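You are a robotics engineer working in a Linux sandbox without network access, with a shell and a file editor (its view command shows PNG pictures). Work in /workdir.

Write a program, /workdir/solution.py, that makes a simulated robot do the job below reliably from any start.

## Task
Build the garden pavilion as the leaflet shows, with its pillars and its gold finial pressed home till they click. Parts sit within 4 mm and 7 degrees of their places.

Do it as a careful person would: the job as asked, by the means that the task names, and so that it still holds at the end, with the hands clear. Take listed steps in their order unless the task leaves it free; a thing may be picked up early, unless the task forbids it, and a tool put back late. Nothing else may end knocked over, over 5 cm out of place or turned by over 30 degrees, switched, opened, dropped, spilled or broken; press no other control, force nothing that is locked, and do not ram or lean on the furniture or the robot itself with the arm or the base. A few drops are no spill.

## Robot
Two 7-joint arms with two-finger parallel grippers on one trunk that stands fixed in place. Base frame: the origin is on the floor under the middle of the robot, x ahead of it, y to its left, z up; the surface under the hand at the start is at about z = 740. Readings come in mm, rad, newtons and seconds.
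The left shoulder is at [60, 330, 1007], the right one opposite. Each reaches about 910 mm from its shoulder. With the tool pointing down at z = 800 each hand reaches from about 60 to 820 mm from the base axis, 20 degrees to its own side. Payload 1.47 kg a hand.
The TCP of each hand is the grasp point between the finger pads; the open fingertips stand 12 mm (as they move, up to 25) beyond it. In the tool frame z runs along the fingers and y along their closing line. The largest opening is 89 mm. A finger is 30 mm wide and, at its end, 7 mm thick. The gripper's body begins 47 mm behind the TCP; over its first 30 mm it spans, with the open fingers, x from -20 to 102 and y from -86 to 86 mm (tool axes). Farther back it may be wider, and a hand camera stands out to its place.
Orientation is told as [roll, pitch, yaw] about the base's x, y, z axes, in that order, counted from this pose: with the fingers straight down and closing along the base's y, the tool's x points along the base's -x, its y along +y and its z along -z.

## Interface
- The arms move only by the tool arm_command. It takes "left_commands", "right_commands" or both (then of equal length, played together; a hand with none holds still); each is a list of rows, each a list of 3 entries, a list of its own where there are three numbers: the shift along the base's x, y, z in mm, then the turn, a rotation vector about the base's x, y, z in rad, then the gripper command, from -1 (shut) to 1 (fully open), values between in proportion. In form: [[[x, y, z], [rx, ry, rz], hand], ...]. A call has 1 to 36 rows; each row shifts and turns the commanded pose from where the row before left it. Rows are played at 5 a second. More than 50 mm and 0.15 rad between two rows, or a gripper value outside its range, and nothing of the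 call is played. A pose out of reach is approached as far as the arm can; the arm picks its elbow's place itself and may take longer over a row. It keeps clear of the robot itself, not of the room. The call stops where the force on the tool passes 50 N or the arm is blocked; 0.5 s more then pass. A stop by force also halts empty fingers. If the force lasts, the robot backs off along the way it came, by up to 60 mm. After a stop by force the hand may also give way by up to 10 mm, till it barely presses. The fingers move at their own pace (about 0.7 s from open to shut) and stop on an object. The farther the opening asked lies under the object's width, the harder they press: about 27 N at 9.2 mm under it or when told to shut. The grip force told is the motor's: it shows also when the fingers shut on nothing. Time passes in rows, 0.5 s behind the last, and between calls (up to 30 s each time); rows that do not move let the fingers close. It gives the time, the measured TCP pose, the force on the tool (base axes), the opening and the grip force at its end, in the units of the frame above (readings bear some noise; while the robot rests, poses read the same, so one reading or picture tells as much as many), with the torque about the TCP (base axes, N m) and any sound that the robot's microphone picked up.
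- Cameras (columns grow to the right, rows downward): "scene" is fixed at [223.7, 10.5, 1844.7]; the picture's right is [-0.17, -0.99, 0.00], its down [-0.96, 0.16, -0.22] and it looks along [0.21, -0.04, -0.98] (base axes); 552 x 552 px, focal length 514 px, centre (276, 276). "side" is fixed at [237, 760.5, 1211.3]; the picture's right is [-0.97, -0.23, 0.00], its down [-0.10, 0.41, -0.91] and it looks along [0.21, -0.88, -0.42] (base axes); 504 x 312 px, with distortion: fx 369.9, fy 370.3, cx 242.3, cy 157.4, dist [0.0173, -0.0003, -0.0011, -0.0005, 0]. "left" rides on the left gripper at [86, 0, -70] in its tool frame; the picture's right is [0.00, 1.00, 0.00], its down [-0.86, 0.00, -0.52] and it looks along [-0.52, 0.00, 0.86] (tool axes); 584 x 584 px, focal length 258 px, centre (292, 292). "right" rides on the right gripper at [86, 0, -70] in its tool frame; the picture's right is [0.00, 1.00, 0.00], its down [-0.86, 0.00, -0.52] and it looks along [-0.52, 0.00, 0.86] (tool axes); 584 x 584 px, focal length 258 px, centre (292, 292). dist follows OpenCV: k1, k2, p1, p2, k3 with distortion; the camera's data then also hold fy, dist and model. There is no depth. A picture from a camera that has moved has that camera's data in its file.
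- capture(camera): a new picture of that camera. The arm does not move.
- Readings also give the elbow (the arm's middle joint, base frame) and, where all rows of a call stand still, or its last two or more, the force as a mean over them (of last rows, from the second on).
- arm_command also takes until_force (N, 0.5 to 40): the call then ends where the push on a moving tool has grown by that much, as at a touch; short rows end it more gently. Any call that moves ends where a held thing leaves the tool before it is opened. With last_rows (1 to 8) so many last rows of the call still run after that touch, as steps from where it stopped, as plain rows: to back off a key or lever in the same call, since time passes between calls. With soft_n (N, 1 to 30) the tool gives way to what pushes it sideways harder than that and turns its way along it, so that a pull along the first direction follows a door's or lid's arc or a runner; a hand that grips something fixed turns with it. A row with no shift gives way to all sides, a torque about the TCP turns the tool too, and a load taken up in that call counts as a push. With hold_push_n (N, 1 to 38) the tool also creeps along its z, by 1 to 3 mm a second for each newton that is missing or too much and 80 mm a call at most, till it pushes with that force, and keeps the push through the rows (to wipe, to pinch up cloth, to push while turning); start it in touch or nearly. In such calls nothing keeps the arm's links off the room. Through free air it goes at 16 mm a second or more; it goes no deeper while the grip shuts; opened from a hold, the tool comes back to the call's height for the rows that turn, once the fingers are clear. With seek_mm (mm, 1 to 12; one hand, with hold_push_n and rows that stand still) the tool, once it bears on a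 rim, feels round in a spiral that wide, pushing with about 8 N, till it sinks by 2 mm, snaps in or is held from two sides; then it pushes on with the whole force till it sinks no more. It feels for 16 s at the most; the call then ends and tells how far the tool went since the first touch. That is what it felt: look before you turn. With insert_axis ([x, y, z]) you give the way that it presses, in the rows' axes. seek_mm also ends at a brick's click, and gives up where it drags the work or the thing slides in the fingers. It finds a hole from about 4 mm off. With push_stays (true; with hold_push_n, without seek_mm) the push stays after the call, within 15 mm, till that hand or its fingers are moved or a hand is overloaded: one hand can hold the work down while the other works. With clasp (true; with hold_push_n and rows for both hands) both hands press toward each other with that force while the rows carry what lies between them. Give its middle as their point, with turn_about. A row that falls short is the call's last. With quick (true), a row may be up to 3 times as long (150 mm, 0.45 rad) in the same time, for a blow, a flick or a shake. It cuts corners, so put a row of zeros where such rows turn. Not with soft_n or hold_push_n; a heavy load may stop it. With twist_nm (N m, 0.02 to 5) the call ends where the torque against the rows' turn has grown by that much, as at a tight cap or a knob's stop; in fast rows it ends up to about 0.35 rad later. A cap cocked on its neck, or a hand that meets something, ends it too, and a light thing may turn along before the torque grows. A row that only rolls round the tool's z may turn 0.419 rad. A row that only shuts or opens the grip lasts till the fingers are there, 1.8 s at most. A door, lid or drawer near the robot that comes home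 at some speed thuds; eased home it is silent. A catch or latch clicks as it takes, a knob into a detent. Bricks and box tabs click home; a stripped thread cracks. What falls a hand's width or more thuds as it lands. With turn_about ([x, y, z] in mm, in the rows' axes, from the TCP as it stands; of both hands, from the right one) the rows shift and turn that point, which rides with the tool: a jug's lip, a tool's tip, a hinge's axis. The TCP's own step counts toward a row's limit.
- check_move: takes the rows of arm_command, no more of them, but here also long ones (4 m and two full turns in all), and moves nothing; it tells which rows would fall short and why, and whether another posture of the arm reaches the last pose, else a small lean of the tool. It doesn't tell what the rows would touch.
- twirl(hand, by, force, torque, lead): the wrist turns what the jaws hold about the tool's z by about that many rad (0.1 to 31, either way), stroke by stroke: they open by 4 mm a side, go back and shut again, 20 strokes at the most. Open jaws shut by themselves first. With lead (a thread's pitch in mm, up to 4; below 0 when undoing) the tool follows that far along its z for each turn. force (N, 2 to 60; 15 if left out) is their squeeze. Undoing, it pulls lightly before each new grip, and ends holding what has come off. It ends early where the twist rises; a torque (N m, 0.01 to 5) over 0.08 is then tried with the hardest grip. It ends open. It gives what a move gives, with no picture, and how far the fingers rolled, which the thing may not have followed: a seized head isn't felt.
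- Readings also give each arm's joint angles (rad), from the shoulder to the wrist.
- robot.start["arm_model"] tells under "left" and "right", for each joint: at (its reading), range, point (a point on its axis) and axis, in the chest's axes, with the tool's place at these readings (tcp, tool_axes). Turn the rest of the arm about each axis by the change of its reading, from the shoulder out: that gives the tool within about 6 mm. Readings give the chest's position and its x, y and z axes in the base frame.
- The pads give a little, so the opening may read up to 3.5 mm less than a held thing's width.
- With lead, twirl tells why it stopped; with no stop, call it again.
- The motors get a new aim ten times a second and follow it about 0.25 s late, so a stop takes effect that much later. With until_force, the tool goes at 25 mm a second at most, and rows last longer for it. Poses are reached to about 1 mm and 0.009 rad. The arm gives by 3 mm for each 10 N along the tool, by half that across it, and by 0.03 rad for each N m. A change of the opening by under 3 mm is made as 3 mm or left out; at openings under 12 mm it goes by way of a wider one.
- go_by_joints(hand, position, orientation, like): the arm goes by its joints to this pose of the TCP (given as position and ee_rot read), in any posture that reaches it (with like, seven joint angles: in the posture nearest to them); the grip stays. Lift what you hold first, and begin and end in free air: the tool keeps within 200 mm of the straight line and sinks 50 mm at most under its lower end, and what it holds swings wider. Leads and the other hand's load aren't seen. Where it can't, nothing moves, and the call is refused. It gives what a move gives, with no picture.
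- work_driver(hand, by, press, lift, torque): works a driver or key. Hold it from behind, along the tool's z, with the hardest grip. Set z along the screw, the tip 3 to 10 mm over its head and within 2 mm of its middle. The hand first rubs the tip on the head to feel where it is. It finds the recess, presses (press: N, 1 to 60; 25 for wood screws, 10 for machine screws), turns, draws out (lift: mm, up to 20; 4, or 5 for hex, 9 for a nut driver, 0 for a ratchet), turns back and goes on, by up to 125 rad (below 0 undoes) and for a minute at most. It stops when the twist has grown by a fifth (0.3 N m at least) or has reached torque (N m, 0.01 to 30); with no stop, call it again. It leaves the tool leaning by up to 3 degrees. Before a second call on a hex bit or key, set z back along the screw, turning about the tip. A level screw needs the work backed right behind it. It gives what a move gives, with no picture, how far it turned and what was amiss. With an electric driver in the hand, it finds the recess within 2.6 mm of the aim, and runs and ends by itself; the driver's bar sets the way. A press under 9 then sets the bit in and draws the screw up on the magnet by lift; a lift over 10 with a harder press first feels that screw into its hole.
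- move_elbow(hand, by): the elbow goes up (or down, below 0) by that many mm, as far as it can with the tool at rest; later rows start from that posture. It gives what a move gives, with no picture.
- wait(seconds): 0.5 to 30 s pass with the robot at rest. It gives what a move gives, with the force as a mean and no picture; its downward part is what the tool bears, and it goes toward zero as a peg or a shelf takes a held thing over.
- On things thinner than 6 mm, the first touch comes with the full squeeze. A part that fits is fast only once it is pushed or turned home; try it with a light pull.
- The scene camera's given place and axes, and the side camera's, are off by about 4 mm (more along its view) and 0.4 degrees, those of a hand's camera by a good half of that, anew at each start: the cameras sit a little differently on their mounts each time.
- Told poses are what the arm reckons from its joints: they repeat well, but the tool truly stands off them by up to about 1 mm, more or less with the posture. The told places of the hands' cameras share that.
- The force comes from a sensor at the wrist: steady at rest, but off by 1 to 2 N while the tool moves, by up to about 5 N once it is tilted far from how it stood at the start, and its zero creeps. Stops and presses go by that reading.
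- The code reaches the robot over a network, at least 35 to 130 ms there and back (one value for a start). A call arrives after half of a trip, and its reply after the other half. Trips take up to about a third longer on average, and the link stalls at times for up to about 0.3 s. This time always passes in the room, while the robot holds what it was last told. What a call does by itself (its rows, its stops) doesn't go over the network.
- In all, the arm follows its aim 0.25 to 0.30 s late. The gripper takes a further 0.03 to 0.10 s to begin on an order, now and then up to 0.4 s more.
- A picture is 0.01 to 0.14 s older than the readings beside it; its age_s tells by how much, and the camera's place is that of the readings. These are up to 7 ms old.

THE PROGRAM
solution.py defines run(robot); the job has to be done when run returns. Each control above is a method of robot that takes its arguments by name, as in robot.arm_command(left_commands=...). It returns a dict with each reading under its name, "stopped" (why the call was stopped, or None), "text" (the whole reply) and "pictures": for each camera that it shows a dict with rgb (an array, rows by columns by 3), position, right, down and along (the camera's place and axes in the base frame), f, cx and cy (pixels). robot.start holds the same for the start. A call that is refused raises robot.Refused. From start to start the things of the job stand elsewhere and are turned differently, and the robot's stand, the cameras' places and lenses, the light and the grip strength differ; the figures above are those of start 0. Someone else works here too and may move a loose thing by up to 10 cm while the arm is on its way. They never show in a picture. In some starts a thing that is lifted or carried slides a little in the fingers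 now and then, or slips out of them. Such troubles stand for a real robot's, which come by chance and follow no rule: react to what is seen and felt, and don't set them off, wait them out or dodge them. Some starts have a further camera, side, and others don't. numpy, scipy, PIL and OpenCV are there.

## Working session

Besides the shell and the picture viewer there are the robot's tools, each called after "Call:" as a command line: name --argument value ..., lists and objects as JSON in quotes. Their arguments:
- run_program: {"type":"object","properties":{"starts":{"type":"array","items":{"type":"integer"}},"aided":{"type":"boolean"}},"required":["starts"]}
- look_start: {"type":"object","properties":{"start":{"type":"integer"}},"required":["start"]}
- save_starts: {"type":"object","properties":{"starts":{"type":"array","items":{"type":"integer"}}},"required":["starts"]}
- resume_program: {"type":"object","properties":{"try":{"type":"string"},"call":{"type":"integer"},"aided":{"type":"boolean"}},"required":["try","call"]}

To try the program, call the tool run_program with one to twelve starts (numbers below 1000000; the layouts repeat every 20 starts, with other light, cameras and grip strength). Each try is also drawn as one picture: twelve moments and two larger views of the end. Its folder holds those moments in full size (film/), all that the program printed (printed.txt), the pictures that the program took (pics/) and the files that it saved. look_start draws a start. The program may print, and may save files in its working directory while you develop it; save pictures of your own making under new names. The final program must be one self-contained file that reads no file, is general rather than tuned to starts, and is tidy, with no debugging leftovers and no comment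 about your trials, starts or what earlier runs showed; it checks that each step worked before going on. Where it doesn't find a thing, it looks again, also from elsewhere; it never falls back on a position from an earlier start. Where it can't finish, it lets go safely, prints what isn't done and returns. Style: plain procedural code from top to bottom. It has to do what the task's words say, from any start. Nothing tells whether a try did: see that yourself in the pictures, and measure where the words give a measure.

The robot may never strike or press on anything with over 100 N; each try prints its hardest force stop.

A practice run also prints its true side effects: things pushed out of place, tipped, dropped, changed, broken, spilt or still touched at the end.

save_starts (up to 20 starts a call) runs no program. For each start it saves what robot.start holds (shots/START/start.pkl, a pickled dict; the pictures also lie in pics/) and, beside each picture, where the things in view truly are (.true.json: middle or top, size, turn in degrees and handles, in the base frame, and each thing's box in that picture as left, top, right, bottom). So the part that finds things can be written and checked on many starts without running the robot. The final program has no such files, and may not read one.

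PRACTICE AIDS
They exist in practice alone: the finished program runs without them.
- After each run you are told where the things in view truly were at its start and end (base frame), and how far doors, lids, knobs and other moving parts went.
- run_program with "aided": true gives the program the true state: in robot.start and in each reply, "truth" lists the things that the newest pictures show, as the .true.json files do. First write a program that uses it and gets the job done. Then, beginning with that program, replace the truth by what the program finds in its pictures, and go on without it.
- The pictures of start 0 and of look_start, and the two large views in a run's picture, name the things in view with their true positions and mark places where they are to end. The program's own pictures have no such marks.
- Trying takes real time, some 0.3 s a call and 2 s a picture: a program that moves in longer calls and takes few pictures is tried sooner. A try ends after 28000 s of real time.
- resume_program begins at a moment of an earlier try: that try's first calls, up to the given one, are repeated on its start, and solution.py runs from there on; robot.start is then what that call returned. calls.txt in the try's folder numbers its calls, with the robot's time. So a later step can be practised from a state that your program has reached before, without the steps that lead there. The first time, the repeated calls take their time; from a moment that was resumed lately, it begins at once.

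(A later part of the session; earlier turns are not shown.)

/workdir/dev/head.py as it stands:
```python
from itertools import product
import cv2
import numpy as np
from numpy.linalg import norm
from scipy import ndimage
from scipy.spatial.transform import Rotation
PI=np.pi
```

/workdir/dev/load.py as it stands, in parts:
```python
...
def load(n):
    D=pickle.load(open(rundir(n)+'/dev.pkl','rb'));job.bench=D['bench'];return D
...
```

```bash
cd /workdir && cat src/60_plan.py src/70_handle.py src/80_main.py dev/hooks.py build.py
```

```text
# ---------------------------------------------------------------- planning

PLAY = 10  # the fingers open this much wider than a part


def leaflet():
    """The places of the parts, in the terrace's frame and in the leaflet's order, each with what bears it."""
    def place(name, x, y, z, yaw=0, on=()):
        return Record(name=name, pose=yawed(yaw, (x, y, z)), on=list(on), part=None)

    table = place("table", 0, 0, DECK)
    pillars = {(a, b): place("pillar", a * BAY, b * BAY, DECK) for a, b in CORNERS}
    railings = [place("railing", BAY, 0, DECK, PI / 2)] + [place("railing", 0, b * BAY, DECK) for b in SIDES]
    capitals = [place("capital", a * BAY, b * BAY, 109, on=[pillars[a, b]]) for a, b in CORNERS]
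    blue = [place("blue beam", 0, b * BAY, 121, on=[pillars[a, b] for a in SIDES]) for b in SIDES]
    green = [place("green beam", a * BAY, 0, 132, PI / 2, [pillars[a, b] for b in SIDES]) for a in SIDES]
    large = place("large roof", 0, 0, 126, on=blue + green)
    storey = place("window storey", 0, 0, 175.8, on=[large])
    small = place("small roof", 0, 0, 197.3, on=[storey])
    finial = place("finial", 0, 0, 250.3, on=[small])
    return [table, *pillars.values(), *railings, *capitals, *blue, *green, large, storey, small, finial]


def goal_of(place):
    """Where a place truly is, given where the parts that bear it stand."""
    if not place.on:
        return job.terrace.pose @ place.pose
    mouth = KIT[place.name].gates[-1] * UP
    poses = [under.part.pose @ inv(under.pose) @ place.pose for under in place.on]
    goal = job.terrace.pose @ place.pose
    if KIT[place.on[0].name].folds:
        goal = goal @ yawed(np.mean([turn_between(goal, pose)[2] for pose in poses]))
    return placed(goal, np.mean([apply(pose, mouth) for pose in poses], axis=0)) @ frame(-mouth)


def likenesses(kind):
    """The turns that leave a part looking the same."""
    turns = [yawed(a) for a in np.linspace(0, 2 * PI, kind.folds or 24, endpoint=False)]
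    flip = frame(kind.middle, (PI, 0, 0)) @ frame(-kind.middle)
    return np.array(turns + [flip @ turn for turn in turns if kind.flips])


def holds(kind):
    """Yields the ways to hold a part, as the tool's pose in the part's frame and a cost."""
    height, depth, span = kind.grip
    tilts = np.array([0, 8, 15, 22, 30, 38, 45, 52, -15, -38, -45, -52]) * DEG
    for tilt, along, aside, shy in product(tilts, {0, span, -span}, (0, 4, 8), (0, 0.2, 0.4)):
        pad = np.array([-np.sign(tilt) * aside, 0, fingertip(kind.width) - depth * (1 - shy)])
        if tilt or not aside:
            yield frame((along, 0, height)) @ DOWN @ frame(turn=(0, tilt, 0)) @ frame(-pad), \
                abs(along) / 8 + aside / 8 + 5 * shy


def strain(hand, poses, rise):
    """How awkward these poses of the tool are for an arm that also has to rise from them."""
    far = stretch(hand, poses + frame(rise * UP) - np.eye(4))
    roll = np.abs(swing(hand, poses))
    slant = np.arccos(np.clip(-poses[:, 2, 2], -1, 1))
    cost = 4 * ramp(far, 580, LONGEST) ** 2 + 3 * ramp(roll, 0, 140 * DEG) ** 4 + 0.1 * roll
    cost += slant / (10 * DEG) * np.where(poses[:, 2, 0] < -0.1, 3, 1)
    possible = (far < LONGEST) & (roll < 140 * DEG) & (slant < 55 * DEG) & (np.abs(poses[:, 2, 1]) < 0.3)
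    return np.where(possible, cost, np.inf)


def crowding(pose, opening, obstacles, floor):
    """A cost for how near the hand comes to the obstacles; endless where it would touch them or the floor."""
    jaws, body = fingers(opening), PALM + [CAMERA_BODY]
    if apply(pose, skin(jaws, 99))[:, 2].min() < floor + 2 or apply(pose, skin(body, 99))[:, 2].min() < job.bench + 20:
        return np.inf
    local = apply(inv(pose), obstacles)
    near = (local[:, 2] < 40) & (np.abs(local[:, :2]).max(1) < 120)
    gap = gap_to(jaws + body, local[near]).min(initial=99)
    return 4 * ramp(gap, 10, 2) ** 2 if gap > 1.5 else np.inf


def standing_pose(part):
    """The part's pose as the fingers will hold it: a slight lean is taken out."""
    return levelled(part.pose, part.kind.grip[0] * UP) if lean(part.pose) < 10 * DEG else part.pose


def plan(part, start, goal):
    """The best way to take a part from the start to the goal: its cost, the hand, and its hold at either end."""
    kind, obstacles, turns = part.kind, standing_points(part), likenesses(part.kind)
    ends = []
    for pose in (start, goal):
        points = apply(pose, kind.points)
        beside = obstacles[gap_to(kind.solids, apply(inv(pose), obstacles * (1, 1, 0) + points[:, 2].mean() * UP)) < 12]
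        rise = max(beside[:, 2].max(initial=0) - points[:, 2].min(), 10) + HEADROOM
        ends.append((pose, rise, min(points[:, 2].min(), job.bench + 6)))
    options = []
    for (hold, cost), hand in product(holds(kind), job.hands):
        strains = [strain(hand, pose @ turns @ hold, rise) for pose, rise, _ in ends]
        strains[0] += part.failures * job.random.uniform(0, 3, len(turns))
        cost += 0.6 * hand.parked
        options.append((cost + strains[0].min() + strains[1].min(), cost, hand, hold, strains))
    best = Record(cost=np.inf)
    for bound, cost, hand, hold, strains in sorted(options, key=lambda option: option[0]):
        if bound >= best.cost:
            break
        chosen = []
        for (pose, _, floor), costs in zip(ends, strains):
            checked = set()
            while (k := costs.argmin()) not in checked and cost + costs[k] < best.cost:
                costs[k] += crowding(pose @ turns[k] @ hold, kind.width + PLAY, obstacles, floor)
                checked.add(k)
            cost += costs[k]
            chosen.append(turns[k] @ hold)
        if cost < best.cost:
            best = Record(cost=cost, hand=hand, take=chosen[0], put=chosen[1])
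    return best


# ---------------------------------------------------------------- taking and putting


def overhead(pose):
    """The pose with the same axes from which the camera looks straight at where the fingers would be."""
    return pose @ frame((-78, 0, -60))


def pick_up(hand, part, hold):
    """Measures the part afresh, grips it and lifts it clear."""
    kind, views = part.kind, []
    hand.grip = kind.width + PLAY
    for vantage, doubt in ((overhead, (2, 2, 0.7, 0.01, 0.01, 0.02)), (np.copy, (0.5, 0.5, 1, 0.01, 0.01, 0.01))):
        travel(hand, vantage(standing_pose(part) @ hold))
        views.append(look(hand))
        pose, _ = fit([(part, part.pose)], views, doubt)
        share, colour = seen_at(part, pose, views[-1]), colour_share(part, pose, views[-1:])
        note("pick look", part.name, share, colour, pose[:3, 3], pose[:3, 3] - part.pose[:3, 3], lean(pose) / DEG)  #DEV
        if share < 0.55:
            forget(part)
            raise Trouble(f"the {part.name} is no longer where it was")
        part.pose = pose
    grasp = standing_pose(part) @ hold
    if feel(hand, raised(grasp, hand.pose[2, 3] - grasp[2, 3] - 12)) or feel(hand, grasp):
        if hand.pose[2, 3] > grasp[2, 3] + 1.5:
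            raise Trouble(f"the fingers met something on their way to the {part.name}")
    set_grip(hand, 0)
    if abs(hand.opening - kind.width) > 2.5:
        raise Trouble(f"the fingers did not get hold of the {part.name}")
    held = inv(hand.pose) @ standing_pose(part)
    hand.load, hand.load_pose, hand.gripped_pose = part, held, held
    slide(hand, raised(hand.pose, 16), 4)


def seen_at(part, pose, view):
    """The share of a part's edges that the view shows at this pose."""
    return fit([(part, pose)], [view], (0.1, 0.1, 0.1, 1e-3, 1e-3, 1e-3))[1]


def measure_load(hand, view):
    """Finds how the load sits in the fingers, also if it has slid."""
    group = [(hand.load, view.tool @ hand.gripped_pose)]
    pose, share = fit(group, [view], (0.3, 1, 0.3, 0.012, 0.012, 0.02), view.tool)
    slid, slid_share = fit(group, [view], (2.5, 0.7, 2.5, 0.01, 0.06, 0.01), view.tool)
    d = lambda T: np.r_[apply(inv(view.tool) @ T, hand.load.kind.middle) - apply(hand.gripped_pose, hand.load.kind.middle), turn_between(hand.gripped_pose, inv(view.tool) @ T) / DEG]  #DEV
    note("  load", share, d(pose), "wide", slid_share, d(slid))  #DEV
    if slid_share > share + 0.12:
        pose, share = slid, slid_share
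        hand.gripped_pose = inv(view.tool) @ pose
    hand.load_pose = view.load_pose = inv(view.tool) @ pose
    return share


def sight(hand, place, views):
    """Adds a view, and measures the load, the building and the parts that bear the place."""
    view = look(hand)
    if hand.load:
        measure_load(hand, view)
    doubt = (0.5, 0.5, 0.5, 0.002, 0.002, 0.003) if views else (2, 2, 1, 0.002, 0.002, 0.008)
    pose, share = fit(building(), [view], doubt)
    note("  building", share, pose[:3, 3] - job.terrace.pose[:3, 3], turn_between(job.terrace.pose, pose) * 1000)  #DEV
    if share < 0.45:
        raise Trouble("the pavilion is not where it was")
    motion = pose @ inv(job.terrace.pose)
    move_building(pose)
    for earlier in views:
        earlier.camera, earlier.tool = motion @ earlier.camera, motion @ earlier.tool
    views[1:] = [view]
    for under in place.on:
        part = under.part
        before = part.pose  #DEV
        part.pose, share = fit([(part, part.pose)], views, (0.3, 0.3, 0.05, 0.002, 0.002, 0.004))
        note("  under", part.name, share, part.pose[:3, 3] - before[:3, 3], (inv(job.terrace.pose) @ part.pose)[:3, 3], lean(part.pose) / DEG)  #DEV


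def offset(hand, place):
    """How high the load is above its place, and how far its base is off sideways at the most."""
    load, goal = hand.pose @ hand.load_pose, goal_of(place)
    arm = min(hand.load.kind.radius, BAY) if hand.load.kind.folds else 0
    return load[2, 3] - goal[2, 3], np.hypot(norm(load[:2, 3] - goal[:2, 3]), arm * turn_between(load, goal)[2])


def aim(hand, place, height):
    """The tool's pose that has the load so high above its place."""
    return raised(goal_of(place), height) @ inv(hand.load_pose)


def line_up(hand, place, gate, views):
    """Brings the load just above a gate. The arm only takes small corrections along with a longer step."""
    for _ in range(6):
        sight(hand, place, views)
        height, miss = offset(hand, place)
        note(" line up", height - gate, miss)  #DEV
        if miss < 0.3 and height < gate + 14:
            break
        if height < gate + 6:
            slide(hand, aim(hand, place, gate + 15))
            height = gate + 15
        feel(hand, aim(hand, place, min(gate + 12, height - 3.5)), 2 if height < gate + 20 else 4)


def lower(hand, place, views):
    """Threads the load into its place; where it catches, lifts it and tries again a little aside."""
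    gates = hand.load.kind.gates
    nudges = [(0, 0), (0, 0)] + [(r * np.cos(a), r * np.sin(a)) for r in (0.8, 1.6) for a in np.array([0, 2, 1, 3]) * PI / 2]
    for gate, stop in zip(gates, [next_gate + 12 for next_gate in gates[1:]] + [-4]):
        for nudge in nudges:
            line_up(hand, place, gate, views)
            start = shifted(hand.pose, yawed(heading(hand.pose[:3, 0]))[:3, :3] @ (*nudge, -1))
            end = raised(start, stop + 1 - offset(hand, place)[0])
            touched = play(hand, [start] + line(start, end, 1.3), until_force=3)["stopped"]
            height = offset(hand, place)[0]
            note(" lowered", gate, nudge, bool(touched), height, offset(hand, place)[1])  #DEV
            if not touched or height < 3.5:
                break
            sight(hand, place, views)  #DEV
            slide(hand, raised(hand.pose, max(gate - height, 0) + 8), 4)
        else:
            raise Trouble(f"the {place.name} does not go into its place")


def press_home(hand):
    """Presses straight down, step by step, till a click is heard, then eases off. Tells whether it clicked."""
    start, relaxed, clicked = hand.pose, hand.command, False
    for _ in range(14):
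        reply = play(hand, [raised(start, hand.pose[2, 3] - start[2, 3] - 2)])
        clicked = any(sound in str(reply.get("heard")) for sound in ("snap", "click"))
        if clicked or reply["stopped"] or hand.force[2] > 34 or start[2, 3] - hand.pose[2, 3] > 5:
            break
    play(hand, line(hand.command, raised(relaxed, hand.pose[2, 3] - start[2, 3]), 6), hand.command)
    return clicked


def let_go(hand):
    part = hand.load
    part.pose, hand.load = hand.pose @ hand.load_pose, None
    set_grip(hand, part.kind.width + PLAY)


def put_in(hand, place):
    part, views = hand.load, []
    hover = part.kind.gates[0] + HEADROOM
    travel(hand, overhead(aim(hand, place, hover)))
    sight(hand, place, views)
    travel(hand, aim(hand, place, hover))
    lower(hand, place, views)
    if part.name in CLICKING and not press_home(hand):
        note("NO CLICK")  #DEV
    let_go(hand)
    slide(hand, raised(hand.pose, hover + 15))
    sight(hand, place, views)
    goal = goal_of(place)
    part.pose, share = fit([(part, goal)], views[-1:], (0.7, 0.7, 0.7, 0.006, 0.006, 0.012))
    note("PLACED", part.name, share, (inv(job.terrace.pose) @ part.pose)[:3, 3], part.pose[:3, 3] - goal[:3, 3], turn_between(goal, part.pose) / DEG)  #DEV
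    part.built, place.part = True, part


# ---------------------------------------------------------------- the job


def next_move():
    """Of the places of the leaflet's next step the one hardest to fill, the best part for it, and the plan."""
    empty = [place for place in job.places if not place.part]
    name = empty[0].name
    loose = [part for part in job.parts if part.name == name and not part.built]
    moves = [min(((place, part, plan(part, standing_pose(part), goal_of(place))) for part in loose),
                 key=lambda move: move[2].cost) for place in empty if place.name == name]
    return max(moves, key=lambda move: move[2].cost)


def run(robot):
    job.robot, job.bench, job.random, job.places = robot, 740.0, np.random.default_rng(0), leaflet()
    job.hands = left, right = new_hand("left", 1), new_hand("right", -1)
    keep(robot.start)
    left.command, right.command = left.pose, right.pose
    middle = np.array([480, -60, job.bench])
    job.terrace = new_part("terrace", frame(middle))
    job.terrace.built, job.parts = True, [job.terrace]
    find_terrace(right, [middle])
    for hand in (right, left):
        calibrate(hand)
        survey(hand, job.terrace.pose[:3, 3] + (-30, 295 * hand.side, 0), [name for name in KIT if name != "terrace"])
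    while not job.places[-1].part:
        place, part, way = next_move()
        note("=====", place.name, way.hand.name, way.cost, np.arcsin(way.put[2, 0]) / DEG)  #DEV
        part.pose = part.pose @ way.take @ inv(way.put)
        pick_up(way.hand, part, way.put)
        put_in(way.hand, place)
    for hand in job.hands:
        park(hand)
import pickle, time, os
np.set_printoptions(suppress=True, precision=2, linewidth=200)
DEV = Record(log=None, fits=[], track=[], views=[], calls=0, t0=time.time())
def note(*a):
    if DEV.log is None: DEV.log = open('log.txt', 'w')
    print(f'[{DEV.calls}]', *[round(float(x), 3) if isinstance(x, (float, np.floating)) else x for x in a], file=DEV.log, flush=True)
def dev_fit(group, views, doubt, axes, result, share, change):
    DEV.fits.append(dict(call=DEV.calls, group=[(id(p), p.name, T) for p, T in group], views=[v.index for v in views], cams=[(v.camera, v.tool) for v in views], doubt=doubt, axes=axes, result=result, share=share, change=change, parts=[(id(p), p.name, p.pose) for p in job.parts]))
def dev_view(view):
    DEV.calls += 1; view.index = len(DEV.views); view.call = DEV.calls; DEV.views.append(view)
    for v in DEV.views[:-24]: v.maps = {}; v.free = None; v.light = None
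def dev_save():
    V = [dict(call=v.call, png=cv2.imencode('.png', v.rgb)[1], camera=v.camera, tool=v.tool, f=v.f, centre=v.centre, opening=v.opening, hand=v.hand.name, grey=v.hand.grey, load=v.load and (id(v.load), v.load.name), load_pose=v.load_pose) for v in DEV.views]
    pickle.dump(dict(views=V, fits=DEV.fits, track=DEV.track, bench=job.bench), open('dev.pkl', 'wb'))
def dev_call(hand, reply, want, n, options):
    DEV.calls += 1
    extra = {k: v for k, v in reply.items() if not k.startswith(('left', 'right', 'chest', 'clock', 'text', 'pict', 'stopped', 'truth', 'stops so'))}
    note('    .', hand.name[0], n, options or '', 't', reply['clock'], hand.pose[:3, 3].round(1), 'err', (hand.pose[:3, 3] - want[:3, 3]).round(1), (turn_between(want, hand.pose) * 1000).round(), 'F', hand.force, 'w', float(hand.opening), 'j', hand.joints.round(1), (reply['stopped'] or '')[:95], extra or '')
import sys,glob,re
# usage: build.py final | build.py dev [extra file]
mode=sys.argv[1]
text=''.join(open(f).read() for f in sorted(glob.glob('/workdir/src/*.py')))
if mode=='final':
    text=''.join(l for l in text.splitlines(True) if not l.rstrip().endswith('#DEV')).rstrip()+'\n'
else:
    text+=open('/workdir/dev/hooks.py').read()
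    if len(sys.argv)>2: text+=open(sys.argv[2]).read()
    text+='''
_run = run
def run(robot):
    try: _run(robot)
    finally:
        note('real', time.time() - DEV.t0, 'cpu', time.process_time()); dev_save()
'''
open('/workdir/solution.py','w').write(text)
compile(text,'solution.py','exec');print(len(text.splitlines()),'lines')
```

```bash
cd /workdir && cat dev/load.py dev/sh.py dev/base.py lg; ls runs; du -sh runs; df -h /workdir | tail -1; grep -n "=====" runs/010_start6/log.txt
```

```text
import sys,glob,pickle
sys.path.insert(0,'/workdir/dev')
from vis import tile
for f in sorted(glob.glob('/workdir/src/*.py'))+['/workdir/dev/hooks.py']: exec(compile(open(f).read(),f,'exec'))
DEV.log=sys.stdout
job.random=np.random.default_rng(0);job.parts=[];job.bench=740.
def rundir(n): n=str(n).split('.');return glob.glob(f'/workdir/runs/{int(n[0]):03d}_start'+(n[1] if len(n)>1 else '*'))[0]
def load(n):
    D=pickle.load(open(rundir(n)+'/dev.pkl','rb'));job.bench=D['bench'];return D
def view(D,i,cam=None):
    v=D['views'][i];rgb=cv2.imdecode(v['png'],1)
    ld=v['load'] and new_part(v['load'][1],v['tool']@v['load_pose'])
    return Record(index=i,call=v['call'],rgb=rgb,light=(rgb.astype('f')/255)**2.2,camera=v['camera'],tool=v['tool'],f=v['f'],centre=v['centre'],opening=v['opening'],hand=Record(name=v['hand'],grey=v['grey']),load=ld,load_pose=v['load_pose'],maps={},free=None)
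def draw(v,group,size=500,half=None,centre=None,col=(0,255,255),gam=0.8):
    P=np.vstack([project(v,apply(T,p.kind.points)) for p,T in group]).clip(0,583) if group else np.array([[0,0],[583,583]])
    c=(P.min(0)+P.max(0))/2 if centre is None else np.array(centre,float)
    h=half or np.ptp(P,axis=0).max()/2+12;s=size/(2*h)
    M=np.array([[s,0,-(c[0]-h)*s],[0,s,-(c[1]-h)*s]])
    im=cv2.warpAffine(v.rgb[:,:,::-1],M,(size,size),flags=cv2.INTER_CUBIC);im=(255*(im/255.)**gam).astype('uint8')
    if group and col:
        for u in visible_edges(v,group)[1]:
            q=M@np.r_[u,1];cv2.circle(im,(int(q[0]*8),int(q[1]*8)),6 if s>2 else 2,col,-1,cv2.LINE_AA,3)
    cv2.putText(im,f'v{v.index} c{v.call}',(2,12),0,.4,(255,255,255),1)
    return im
def refit_setup(D,k):
    F=D['fits'][k];ps={i:new_part(n,T) for i,n,T in F['parts']};job.parts=list(ps.values())
    group=[(ps.get(i) or new_part(n,T),T) for i,n,T in F['group']]
    V=[view(D,i) for i in F['views']]
    for v,i in zip(V,F['views']):
        if v.load: v.load=ps.get(D['views'][i]['load'][0],v.load)
    return F,group,V
def moved(group,result): M=result@inv(group[0][1]);return [(p,M@T) for p,T in group]
def save(ims,n,name='a'): cv2.imwrite(f'/workdir/pics/{name}.png',tile(ims,n))
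# sh.py RUN size half cx cy call[:name]...  draws the last fits of those calls
from dev.load import *
D=load(sys.argv[1]);size=int(sys.argv[2]);half=float(sys.argv[3]) or None;ims=[]
cen=tuple(map(float,sys.argv[4].split(','))) if ',' in sys.argv[4] else None
for a in sys.argv[5:]:
    c,_,name=a.partition(':');vi=min(range(len(D['views'])),key=lambda i:abs(D['views'][i]['call']-int(c)))
    ks=[k for k,F in enumerate(D['fits']) if F['views'][-1]==vi and F['group'][0][1].startswith(name.rstrip('-'))]
    if not ks: job.parts=[];ims.append(draw(view(D,vi),[],size,half,cen));continue
    F,g,V=refit_setup(D,ks[-1]);g=moved(g,F['result']);v=V[-1]
    ims.append(draw(v,g,size,half,cen,col=None if name.endswith('-') else (0,255,255)))
save(ims,max(1,min(len(ims),1300//size)))
import numpy as np, cv2, pickle
from scipy.spatial.transform import Rotation as Rot
DOWN=np.diag([-1.,1.,-1.])
S={};CMD={}
def upd(r):
    S.update(r); return r
def rot(v): return Rot.from_rotvec(np.array(v,float)).as_matrix()
def pose(h):
    return np.array(S[h+'_position'],float), Rot.from_euler('xyz',S[h+'_ee_rot']).as_matrix()@DOWN
def ori(yaw=0,pitch=0,roll=0):
    return Rot.from_euler('xyz',np.radians([roll,pitch,yaw])).as_matrix()@DOWN
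G={'left':1.,'right':1.}
def move(robot,h,p,R=None,g=None,step=40,**kw):
    p0,R0=CMD.get(h) or pose(h)
    CMD[h]=(np.array(p,float),R0 if R is None else R)
    if g is not None: G[h]=g
    d=np.array(p,float)-p0
    w=np.zeros(3) if R is None else Rot.from_matrix(R@R0.T).as_rotvec()
    n=int(max(1,np.ceil(np.linalg.norm(d)/step),np.ceil(np.linalg.norm(w)/0.14)))
    rows=[[list(d/n),list(w/n),G[h]] for _ in range(n)]
    for i in range(0,n,36):
        r=upd(robot.arm_command(**{h+'_commands':rows[i:i+36]},**kw))
        if r['stopped']: print('STOP',r['stopped']); CMD.pop(h); break
    return r
def camat(robot,h,c,R):
    return move(robot,h,np.array(c)-R@np.array([86,0,-70.]),R)
def ray(c,u,v):
    d=np.array(c['right'])*(u-c['cx'])/c['f']+np.array(c['down'])*(v-c['cy'])/c['f']+np.array(c['along']); return d/np.linalg.norm(d)
def tri(obs):
    A=np.zeros((3,3));b=np.zeros(3)
    for c,u,v in obs:
        d=ray(c,u,v);M=np.eye(3)-np.outer(d,d);A+=M;b+=M@np.array(c['position'])
    return np.linalg.solve(A,b)
#!/bin/bash
# lg RUN[.START] FROM TO [all]
n=$(printf %03d ${1%%.*}); s='*'; [[ $1 == *.* ]] && s=${1##*.}
f=$(ls -d /workdir/runs/${n}_start$s | head -1)/log.txt
awk -v a=${2:-0} -v b=${3:-99999} '{ if (match($0,/^\[[0-9]+\]/)) c=substr($0,2,RLENGTH-2)+0; if (c>=a && c<=b) print }' $f | { if [ -z "$4" ]; then grep -v '\]     \. '; else sed -E 's/ j \[[^]]*\]//; s/stopped in row ([0-9]+) \([a-z ]*\): the force on the tool/STOP \1/'; fi; } | sed -E 's/ +/ /g; s/\[ /[/g; s/ \]/]/g' | cut -c1-${W:-200}
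002_start0
003_start0
004_start0
005_start0
006_start0
007_start2
008_start12
008_start13
008_start17
008_start18
008_start2
008_start3
009_start6
010_start6
543M	runs
/dev/vda        252G  2.1G   80G   3% /
65:[50] ===== table left 0.016 -0.0
109:[78] ===== pillar left 0.059 -0.0
160:[113] ===== pillar left 0.057 -0.0
193:[138] ===== pillar left 0.031 -0.0
243:[172] ===== pillar left 0.046 -0.0
280:[199] ===== railing left 0.158 -0.0
```

```bash
cd /workdir && cat dev/fit0.py; ls pics | head -50; ls runs/010_start6
```

```text
from dev.data0 import *
exec(open('dev/head.py').read());exec(open('src/10_geometry.py').read())
A=np.array([-0.5175,0,0.8557]);MOUNT=np.eye(4);MOUNT[:3,:3]=np.array([[0,1,0],np.cross(A,[0,1,0]),A]).T;MOUNT[:3,3]=[85.8,0,-70.2]
def tip(w): return 12-42.04+np.sqrt(54.7**2-(35-(88.9-w)/2)**2)
def gripper(w):
    t=tip(w);h=w/2
    return [box(15.5,(s*h,s*(h+12)),(t-42,t)) for s in(1,-1)]+[box(14,(s*(h+2),s*(h+45)),(-80,t-42)) for s in(1,-1)]+[box(23,55,(-150,-47))]
def cam(c):
    T=np.eye(4);T[:3,:3]=np.array([c['right'],c['down'],c['along']]).T;T[:3,3]=c['position'];return T
def pts(c,shapes,T):
    eye=apply(inv(T),c['position']);o=[outline(s,eye) for s in shapes]
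    return o,eye
def measure(c,uv,n,R,gam):
    key='img%g'%gam
    if key not in c: c[key]=((c['rgb']/255.)**gam).astype('f')
    s=np.arange(-R-1.5,R+1.51,.5);t=np.c_[-n[:,1],n[:,0]]
    pr=0
    for k in(-1,0,1):
        q=(uv[:,None]+s[None,:,None]*n[:,None]+k*t[:,None]).astype('f');pr=pr+cv2.remap(c[key],q[...,0],q[...,1],cv2.INTER_CUBIC)/3
    g=norm(pr[:,2:]-pr[:,:-2],axis=2);s=s[1:-1]
    a,b,d=g[:,:-2],g[:,1:-1],g[:,2:];s=s[1:-1]
    st=b/(gam*np.maximum(pr[:,2:-2].max(2),.01)**(1-1/gam))
    sc=((b>a)&(b>=d))*np.sqrt(st)*np.exp(-.5*(s/R*1.5)**2)
    i=sc.argmax(1);r=np.arange(len(i));a,b,d=a[r,i],b[r,i],d[r,i]
    return s[i]+.25*(d-a)/np.maximum(2*b-a-d,1e-9),st[r,i]*(sc[r,i]>0)
def fitdims(V,fn,x0,sig,gam=2.2,Rs=(6,4,3,2,2,2),draw=None,zoom=3,half=60):
    x=np.array(x0,float);sig=np.array(sig,float)
    for R in Rs:
        J=[];r=[];W=[];ims=[]
        for c in V:
            shapes,T=fn(x);o,eye=pts(c,shapes,T);P=np.vstack([a for a,b in o]);Tn=np.vstack([b for a,b in o])
            ok=~hidden_by([s for s in shapes if 'half' in s and s['half'].min()>0],P,eye,-.05)
            Pw=apply(T,P);tool=cam(c)@inv(MOUNT);w=c['S'][c['hand']+'_opening'] if 'S' in c else 88.7
            ok&=~hidden_by(gripper(w),apply(inv(tool),Pw),MOUNT[:3,3],4)
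            uv=proj(c,Pw);t=proj(c,apply(T,P+.1*Tn))-uv;ok&=(uv.min(1)>8)&(uv.max(1)<575)&((Pw-c['position'])@c['along']>20)
            if ok.sum()<3: continue
            t/=norm(t,axis=1)[:,None]+1e-9;n=np.c_[t[:,1],-t[:,0]][ok];uv=uv[ok]
            d,st=measure(c,uv,n,R,gam);j=[]
            for k in range(len(x)):
                y=x.copy();y[k]+=1e-5;s2,T2=fn(y);P2=np.vstack([a for a,b in pts(c,s2,T2)[0]])
                j.append(((proj(c,apply(T2,P2))[ok]-uv)*n).sum(1)/1e-5 if len(P2)==len(P) else 0*d)
            J.append(np.array(j).T);r.append(d);W.append(np.clip(st/.06,0,1)**2)
            if draw:
                m=uv.mean(0).round();M=np.array([[zoom,0,-zoom*(m[0]-half)],[0,zoom,-zoom*(m[1]-half)]],float)
                im=cv2.warpAffine(np.ascontiguousarray(c['rgb'][...,::-1]),M,(int(2*half*zoom),)*2,flags=cv2.INTER_CUBIC);im=(255*(im/255.)**.7).astype('uint8')
                for q,dd in zip((uv-m+half)*zoom,d): cv2.circle(im,tuple(q.round().astype(int)),1,(0,255,0) if abs(dd)<.6 else (255,0,255),-1)
                ims.append(im[::-1,::-1])
        J=np.vstack(J);r=np.concatenate(r);W=np.concatenate(W);dx=0*x
        for it in range(6):
            w=W/(1+((r-J@dx)/(R/4))**2)**2/.3**2
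            dx=np.linalg.solve(J.T@(J*w[:,None])+np.diag(1/sig**2),J.T@(w*r)-(x-x0)/sig**2)
        x=x+dx
    if draw: cv2.imwrite(draw,tile(ims,len(ims) if len(ims)<6 else 5))
    return x,round(np.mean((abs(r)<.6)&(W>.1)),2)
a.png
f8.12.png
f8.13.png
f8.17.png
f8.18.png
f8.2.png
f8.3.png
calls.txt
dev.pkl
film
film.png
log.txt
pics
printed.txt
solution.py
```

```bash
cd /workdir && W=230 ./lg 10 199 240 all
```

```text
[199] building 0.908 [0.17 0.29 -0.18] [0.04 0.08 0.63]
[199] PLACED pillar 0.911 [50.15 -50.25 24.96] [0.19 -0.23 0.96] [-0.05 -0.17 -0.]
[199] ===== railing left 0.158 -0.0
[200] . l 18 t 305.3 [438.4 332.9 849.9] err [0.3 -0. 0.7] [4. 4. 1.] F [0.2 0.4 0.1] w 14.5 
[201] pick look railing 0.907 1.0 [515.86 332.58 744.78] [-0.42 -0.45 -0.15] 0.348
[202] . l 5 t 307.0 [515.9 332.5 827.4] err [0.1 0. -1.2] [-4. 0. 6.] F [0.5 0.4 -0.3] w 14.5 
[203] pick look railing 0.746 1.0 [515.89 332.57 744.84] [0.03 -0. 0.06] 0.379
[204] . l 5 {'until_force': 4} t 308.8 [515.9 332.5 817.] err [0.2 -0. 1.1] [-4. 0. 3.] F [0.6 0.4 0.2] w 14.5 
[205] . l 8 {'until_force': 4} t 311.0 [516.3 332.8 788.8] err [0.6 0.3 -0.3] [9. -0. -5.] F [0.4 0.4 0.] w 14.5 
[206] . l 2 t 312.2 [516.3 332.7 788.9] err [0. -0.1 0.1] [0. 0. 0.] F [0.5 0.3 0.3] w 4.8 
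[207] . l 6 t 314.0 [515.8 332.6 804.4] err [-0.5 -0.1 -0.5] [0. 0. 0.] F [0.4 0.5 0.2] w 4.8 
[208] . l 23 t 319.2 [441.6 -83.3 975.4] err [-0.3 0.3 -0.3] [-8. -4. -4.] F [0.4 0.6 0.] w 4.8 
[209] load 0.629 [0.1 -0.04 -0.03 -0.46 -0.44 -0.29] wide 0.957 [2.39 -0.44 -5.46 0.48 -1.73 0.3]
[209] building 0.893 [0.19 0.16 0.52] [0.28 -0.52 0.02]
[210] . l 6 t 321.3 [516.8 -70.7 943.6] err [0.5 0.5 -0.1] [4. 6. 6.] F [0.5 0.7 -0.1] w 4.8 
[211] load 0.873 [0.01 0.12 -0.05 -0.12 -0.02 -0.21] wide 0.839 [0.97 0.16 -0.04 -0.1 2.13 -0.21]
[211] building 0.91 [-0.01 -0.02 -0.02] [0.5 0.38 0.17]
[211] line up 57.585 0.698
[212] . l 13 {'until_force': 4} t 324.6 [516.9 -70.4 898.] err [0.7 0.7 0.2] [-3. 0. 2.] F [0.6 0.7 0.1] w 4.8 
[213] load 0.842 [0.1 -0. -0.03 0.15 0.09 -0.01] wide 0.892 [1.86 -0.08 1.2 0.14 4.33 0.16]
[213] building 0.866 [-0.34 -0.27 -0.] [0.46 0.42 0.15]
[213] line up 12.404 1.282
[214] . l 3 {'until_force': 4} t 326.0 [515.9 -71.8 893.8] err [0. -0.4 -0.9] [2. -1. -2.] F [0.6 0.7 0.1] w 4.8 
[215] load 0.916 [0.08 -0.03 -0.04 0.21 0.09 -0.] wide 0.941 [1.28 -0.01 -0.11 0.18 1.73 0.]
[215] building 0.897 [-0.08 0.22 -0.21] [0.39 0.91 0.01]
[215] line up 8.138 0.311
[216] . l 3 {'until_force': 4} t 327.4 [515.5 -71.1 892.9] err [-0.4 0.1 2.7] [2. -0. -2.] F [0.5 0.4 0.7] w 4.8 STOP 3 changed by as much as was asked; the comman 
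[217] load 0.917 [0.17 -0.01 0.13 0.18 0.36 -0.04] wide 0.912 [0.94 0.01 -0.4 0.17 1.01 -0.04]
[217] building 0.894 [-0.06 -0.19 -0.01] [0.2 0.34 -0.02]
[217] line up 6.963 0.224
[218] . l 36 {'until_force': 3} t 328.9 [515.6 -71.7 892.7] err [0.1 -0.2 45.8] [-1. 1. 2.] F [0.5 0.7 0.7] w 4.8 STOP 4 changed by as much as was asked; the comman 
[218] lowered 85 (0, 0) True 91.959 0.161
[219] load 0.944 [0.16 0.01 0.14 0.12 0.38 -0.06] wide 0.941 [0.79 0. -0.25 0.13 0.93 -0.02]
[219] building 0.878 [0.01 -0.02 0.05] [0.23 0.16 -0.05]
[220] . l 4 t 330.5 [516. -72. 900.6] err [0.5 -0.4 -0.1] [-1. -1. 2.] F [0.5 0.7 0.] w 4.8 
[221] load 0.858 [0.11 0. -0.03 0.1 0.1 -0.02] wide 0.914 [1.58 0.13 1.73 0.01 3.6 -0.16]
[221] building 0.88 [0.18 0.2 -0.13] [0.18 0.38 0.15]
[221] line up 15.14 0.532
[222] . l 3 {'until_force': 4} t 332.0 [515.2 -70.9 896.9] err [-0.8 0.4 -0.2] [-0. -3. -2.] F [0.5 0.4 -0.1] w 4.8 
[223] load 0.878 [0.09 0.01 -0.03 0.1 0.09 -0.02] wide 0.949 [1.62 -0.06 1.68 0.05 3.59 0.13]
[223] building 0.864 [-0.08 -0.13 0.14] [0.08 -0.47 -0.05]
[223] line up 11.801 0.742
[224] . l 3 {'until_force': 4} t 333.4 [516.6 -71.8 894.8] err [0.7 -0.3 0.9] [-2. 9. 6.] F [0.6 0.4 0.1] w 4.8 
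[225] load 0.857 [0.1 -0.05 -0.04 0.25 0.09 0.02] wide 0.889 [1.68 -0.07 0.2 0.19 2.52 0.09]
[225] building 0.87 [-0.07 0.14 -0.19] [-0.06 0.07 -0.13]
[225] line up 8.788 0.405
[226] . l 3 {'until_force': 4} t 334.8 [515.9 -71.3 889.6] err [0. 0. -1.1] [-3. -8. -2.] F [0.9 0.7 0.2] w 4.8 
[227] load 0.944 [-0.02 0.15 -0.15 0.04 -0.14 -0.2] wide 0.914 [1.01 0.11 -1.15 0.11 0.51 -0.12]
[227] building 0.88 [-0.08 -0.04 0.16] [0.75 0.01 -0.13]
[227] line up 4.712 0.271
[228] . l 36 {'until_force': 3} t 340.3 [515.9 -70.6 862.] err [0.2 0.6 17.9] [-1. -0. 3.] F [2.3 0.8 -0.6] w 4.8 STOP 24 changed by as much as was asked; the comma 
[228] lowered 85 (0, 0) True 61.613 0.469
[229] load 0.747 [0.01 -0. 0. -0. 0.07 0.14] wide 0.762 [0.6 0.15 -0.42 0.02 0.15 -0.19]
[229] building 0.859 [-0.35 -0.45 -0.05] [-0.33 -0.69 -2.63]
[230] . l 9 t 342.9 [515.4 -71.6 893.3] err [-0.6 -0.5 0.2] [-2. 1. 2.] F [0.4 0.6 0.] w 4.8 
[231] load 0.917 [0.21 -0.08 0.15 0.31 0.43 0.07] wide 0.912 [1.17 -0. -0.62 0.18 1.13 0.]
[231] building 0.887 [0.09 0.1 -0.05] [-0.19 0.62 0.12]
[231] line up 7.63 0.67
[232] . l 3 {'until_force': 4} t 344.4 [515.9 -71.3 889.8] err [0.5 0.4 0.1] [-2. 1. 7.] F [0.7 0.5 0.2] w 4.8 
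[233] load 0.97 [0.09 -0.02 -0.03 0.18 0.11 0.01] wide 0.935 [1.24 0.02 -1.08 0.07 0.88 0.03]
[233] building 0.871 [0.06 0.22 0.07] [-0.03 0.05 -0.31]
[233] line up 4.358 0.462
[234] . l 3 t 345.8 [514.5 -71.4 900.9] err [-0.9 0.1 0.4] [3. 0. 1.] F [0.5 0.3 0.3] w 4.8 
[235] . l 3 {'until_force': 4} t 347.0 [515.8 -71.6 896.7] err [0.4 -0.1 -0.3] [1. 0. 1.] F [0.5 0.4 0.2] w 4.8 
[236] load 0.842 [0.07 -0.02 -0.03 0.18 0.06 -0.02] wide 0.919 [1.65 0.14 1.74 -0.01 3.7 -0.19]
[236] building 0.872 [0.06 -0.02 0.12] [0.01 0.19 -0.09]
[236] line up 11.428 0.431
[237] . l 3 {'until_force': 4} t 348.4 [516.2 -71.8 893.4] err [0.7 -0.3 -0.2] [-4. 5. 1.] F [0.6 0.5 0.2] w 4.8 
[238] load 0.909 [0.08 -0.03 -0.02 0.19 0.11 0.01] wide 0.909 [1.19 -0.03 -0.36 0.18 1.4 0.04]
[238] building 0.867 [0.04 0.09 -0.17] [-0.08 0.16 -0.14]
[238] line up 7.458 0.433
[239] . l 3 {'until_force': 4} t 349.8 [514.9 -71.2 892.6] err [-0.6 0.2 3.1] [-2. -6. 1.] F [0.5 0.6 0.9] w 4.8 STOP 3 changed by as much as was asked; the comman 
[240] load 0.865 [0.09 -0.01 0.01 0.12 0.14 -0.02] wide 0.886 [0.93 0.01 -0.26 0.1 1.11 -0.01]
[240] building 0.903 [-0.02 -0.01 -0.09] [0.14 -0.36 -0.12]
[240] line up 7.254 0.319
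```

```bash
cd /workdir && ls shots/6 shots/6/pics; python3 - <<'E'
import json,glob
f=glob.glob('shots/6/pics/*scene.true.json')[0]
for t in (lambda d: d if isinstance(d,list) else d.get('things',d))(json.load(open(f))): print(json.dumps(t)[:260])
E
```

```text
shots/6:
pics
start.pkl

shots/6/pics:
000_left.json
000_left.png
000_left.true.json
000_right.json
000_right.png
000_right.true.json
000_scene.json
000_scene.png
000_scene.true.json
000_side.json
000_side.png
000_side.true.json
{"name": "stone terrace", "centre": [497.0, -25.0, 755.0], "size": [164.0, 188.0, 31.0], "yaw": -81.0, "tilt": 0, "foot_top_z": [740.0, 771.0], "box": [200, 268, 304, 373]}
{"name": "tiny round table", "centre": [397.0, 150.0, 760.0], "size": [34.0, 34.0, 28.0], "yaw": -90.0, "tilt": 0, "foot_top_z": [746.0, 774.0], "box": [276, 223, 291, 239]}
{"name": "gold capital", "centre": [364.0, 422.0, 746.0], "size": [21.0, 21.0, 12.0], "yaw": 2.0, "tilt": 0, "foot_top_z": [740.0, 752.0], "box": [364, 145, 374, 156]}
{"name": "gold capital", "centre": [397.0, 308.0, 752.0], "size": [21.0, 21.0, 12.0], "yaw": -90.0, "tilt": 0, "foot_top_z": [746.0, 758.0], "box": [334, 185, 344, 196]}
{"name": "gold capital", "centre": [397.0, 256.0, 752.0], "size": [21.0, 21.0, 12.0], "yaw": -90.0, "tilt": 0, "foot_top_z": [746.0, 758.0], "box": [316, 199, 326, 209]}
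{"name": "gold capital", "centre": [397.0, 204.0, 752.0], "size": [21.0, 21.0, 12.0], "yaw": -90.0, "tilt": 0, "foot_top_z": [746.0, 758.0], "box": [298, 213, 308, 223]}
{"name": "lattice railing", "centre": [515.0, 369.0, 763.0], "size": [83.0, 5.0, 34.0], "yaw": 0.0, "tilt": 0, "foot_top_z": [746.0, 780.0], "box": [380, 197, 408, 231]}
{"name": "lattice railing", "centre": [515.0, 331.0, 763.0], "size": [83.0, 5.0, 34.0], "yaw": 0.0, "tilt": 0, "foot_top_z": [746.0, 780.0], "box": [367, 208, 394, 241]}
{"name": "lattice railing", "centre": [515.0, 293.0, 763.0], "size": [83.0, 5.0, 34.0], "yaw": 0.0, "tilt": 0, "foot_top_z": [746.0, 780.0], "box": [354, 218, 381, 251]}
{"name": "blue beam", "centre": [515.0, 255.0, 751.0], "size": [136.0, 14.0, 11.0], "yaw": 0.0, "tilt": 0, "foot_top_z": [746.0, 757.0], "box": [332, 220, 375, 272]}
{"name": "blue beam", "centre": [515.0, 179.0, 751.0], "size": [136.0, 14.0, 11.0], "yaw": 0.0, "tilt": 0, "foot_top_z": [746.0, 757.0], "box": [305, 240, 348, 293]}
{"name": "green beam", "centre": [515.0, 217.0, 751.0], "size": [136.0, 14.0, 11.0], "yaw": 0.0, "tilt": 0, "foot_top_z": [746.0, 757.0], "box": [318, 230, 361, 282]}
{"name": "green beam", "centre": [515.0, 141.0, 751.0], "size": [136.0, 14.0, 11.0], "yaw": 0.0, "tilt": 0, "foot_top_z": [746.0, 757.0], "box": [291, 250, 334, 303]}
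{"name": "large roof", "centre": [554.0, -356.0, 778.0], "size": [164.0, 164.0, 65.0], "yaw": -87.0, "tilt": 0, "foot_top_z": [746.0, 811.0], "box": [83, 376, 193, 489]}
{"name": "window storey", "centre": [422.0, -352.0, 761.0], "size": [50.0, 50.0, 30.0], "yaw": 23.0, "tilt": 0, "foot_top_z": [746.0, 776.0], "box": [87, 364, 123, 396]}
{"name": "small roof", "centre": [406.0, -243.0, 776.0], "size": [112.0, 112.0, 60.0], "yaw": -87.0, "tilt": 0, "foot_top_z": [746.0, 806.0], "box": [105, 307, 178, 380]}
```

```bash
cd /workdir && python3 dev/sh.py 10 640 150 292,230 209:x 211:x && echo ok
```

```text
ok
```

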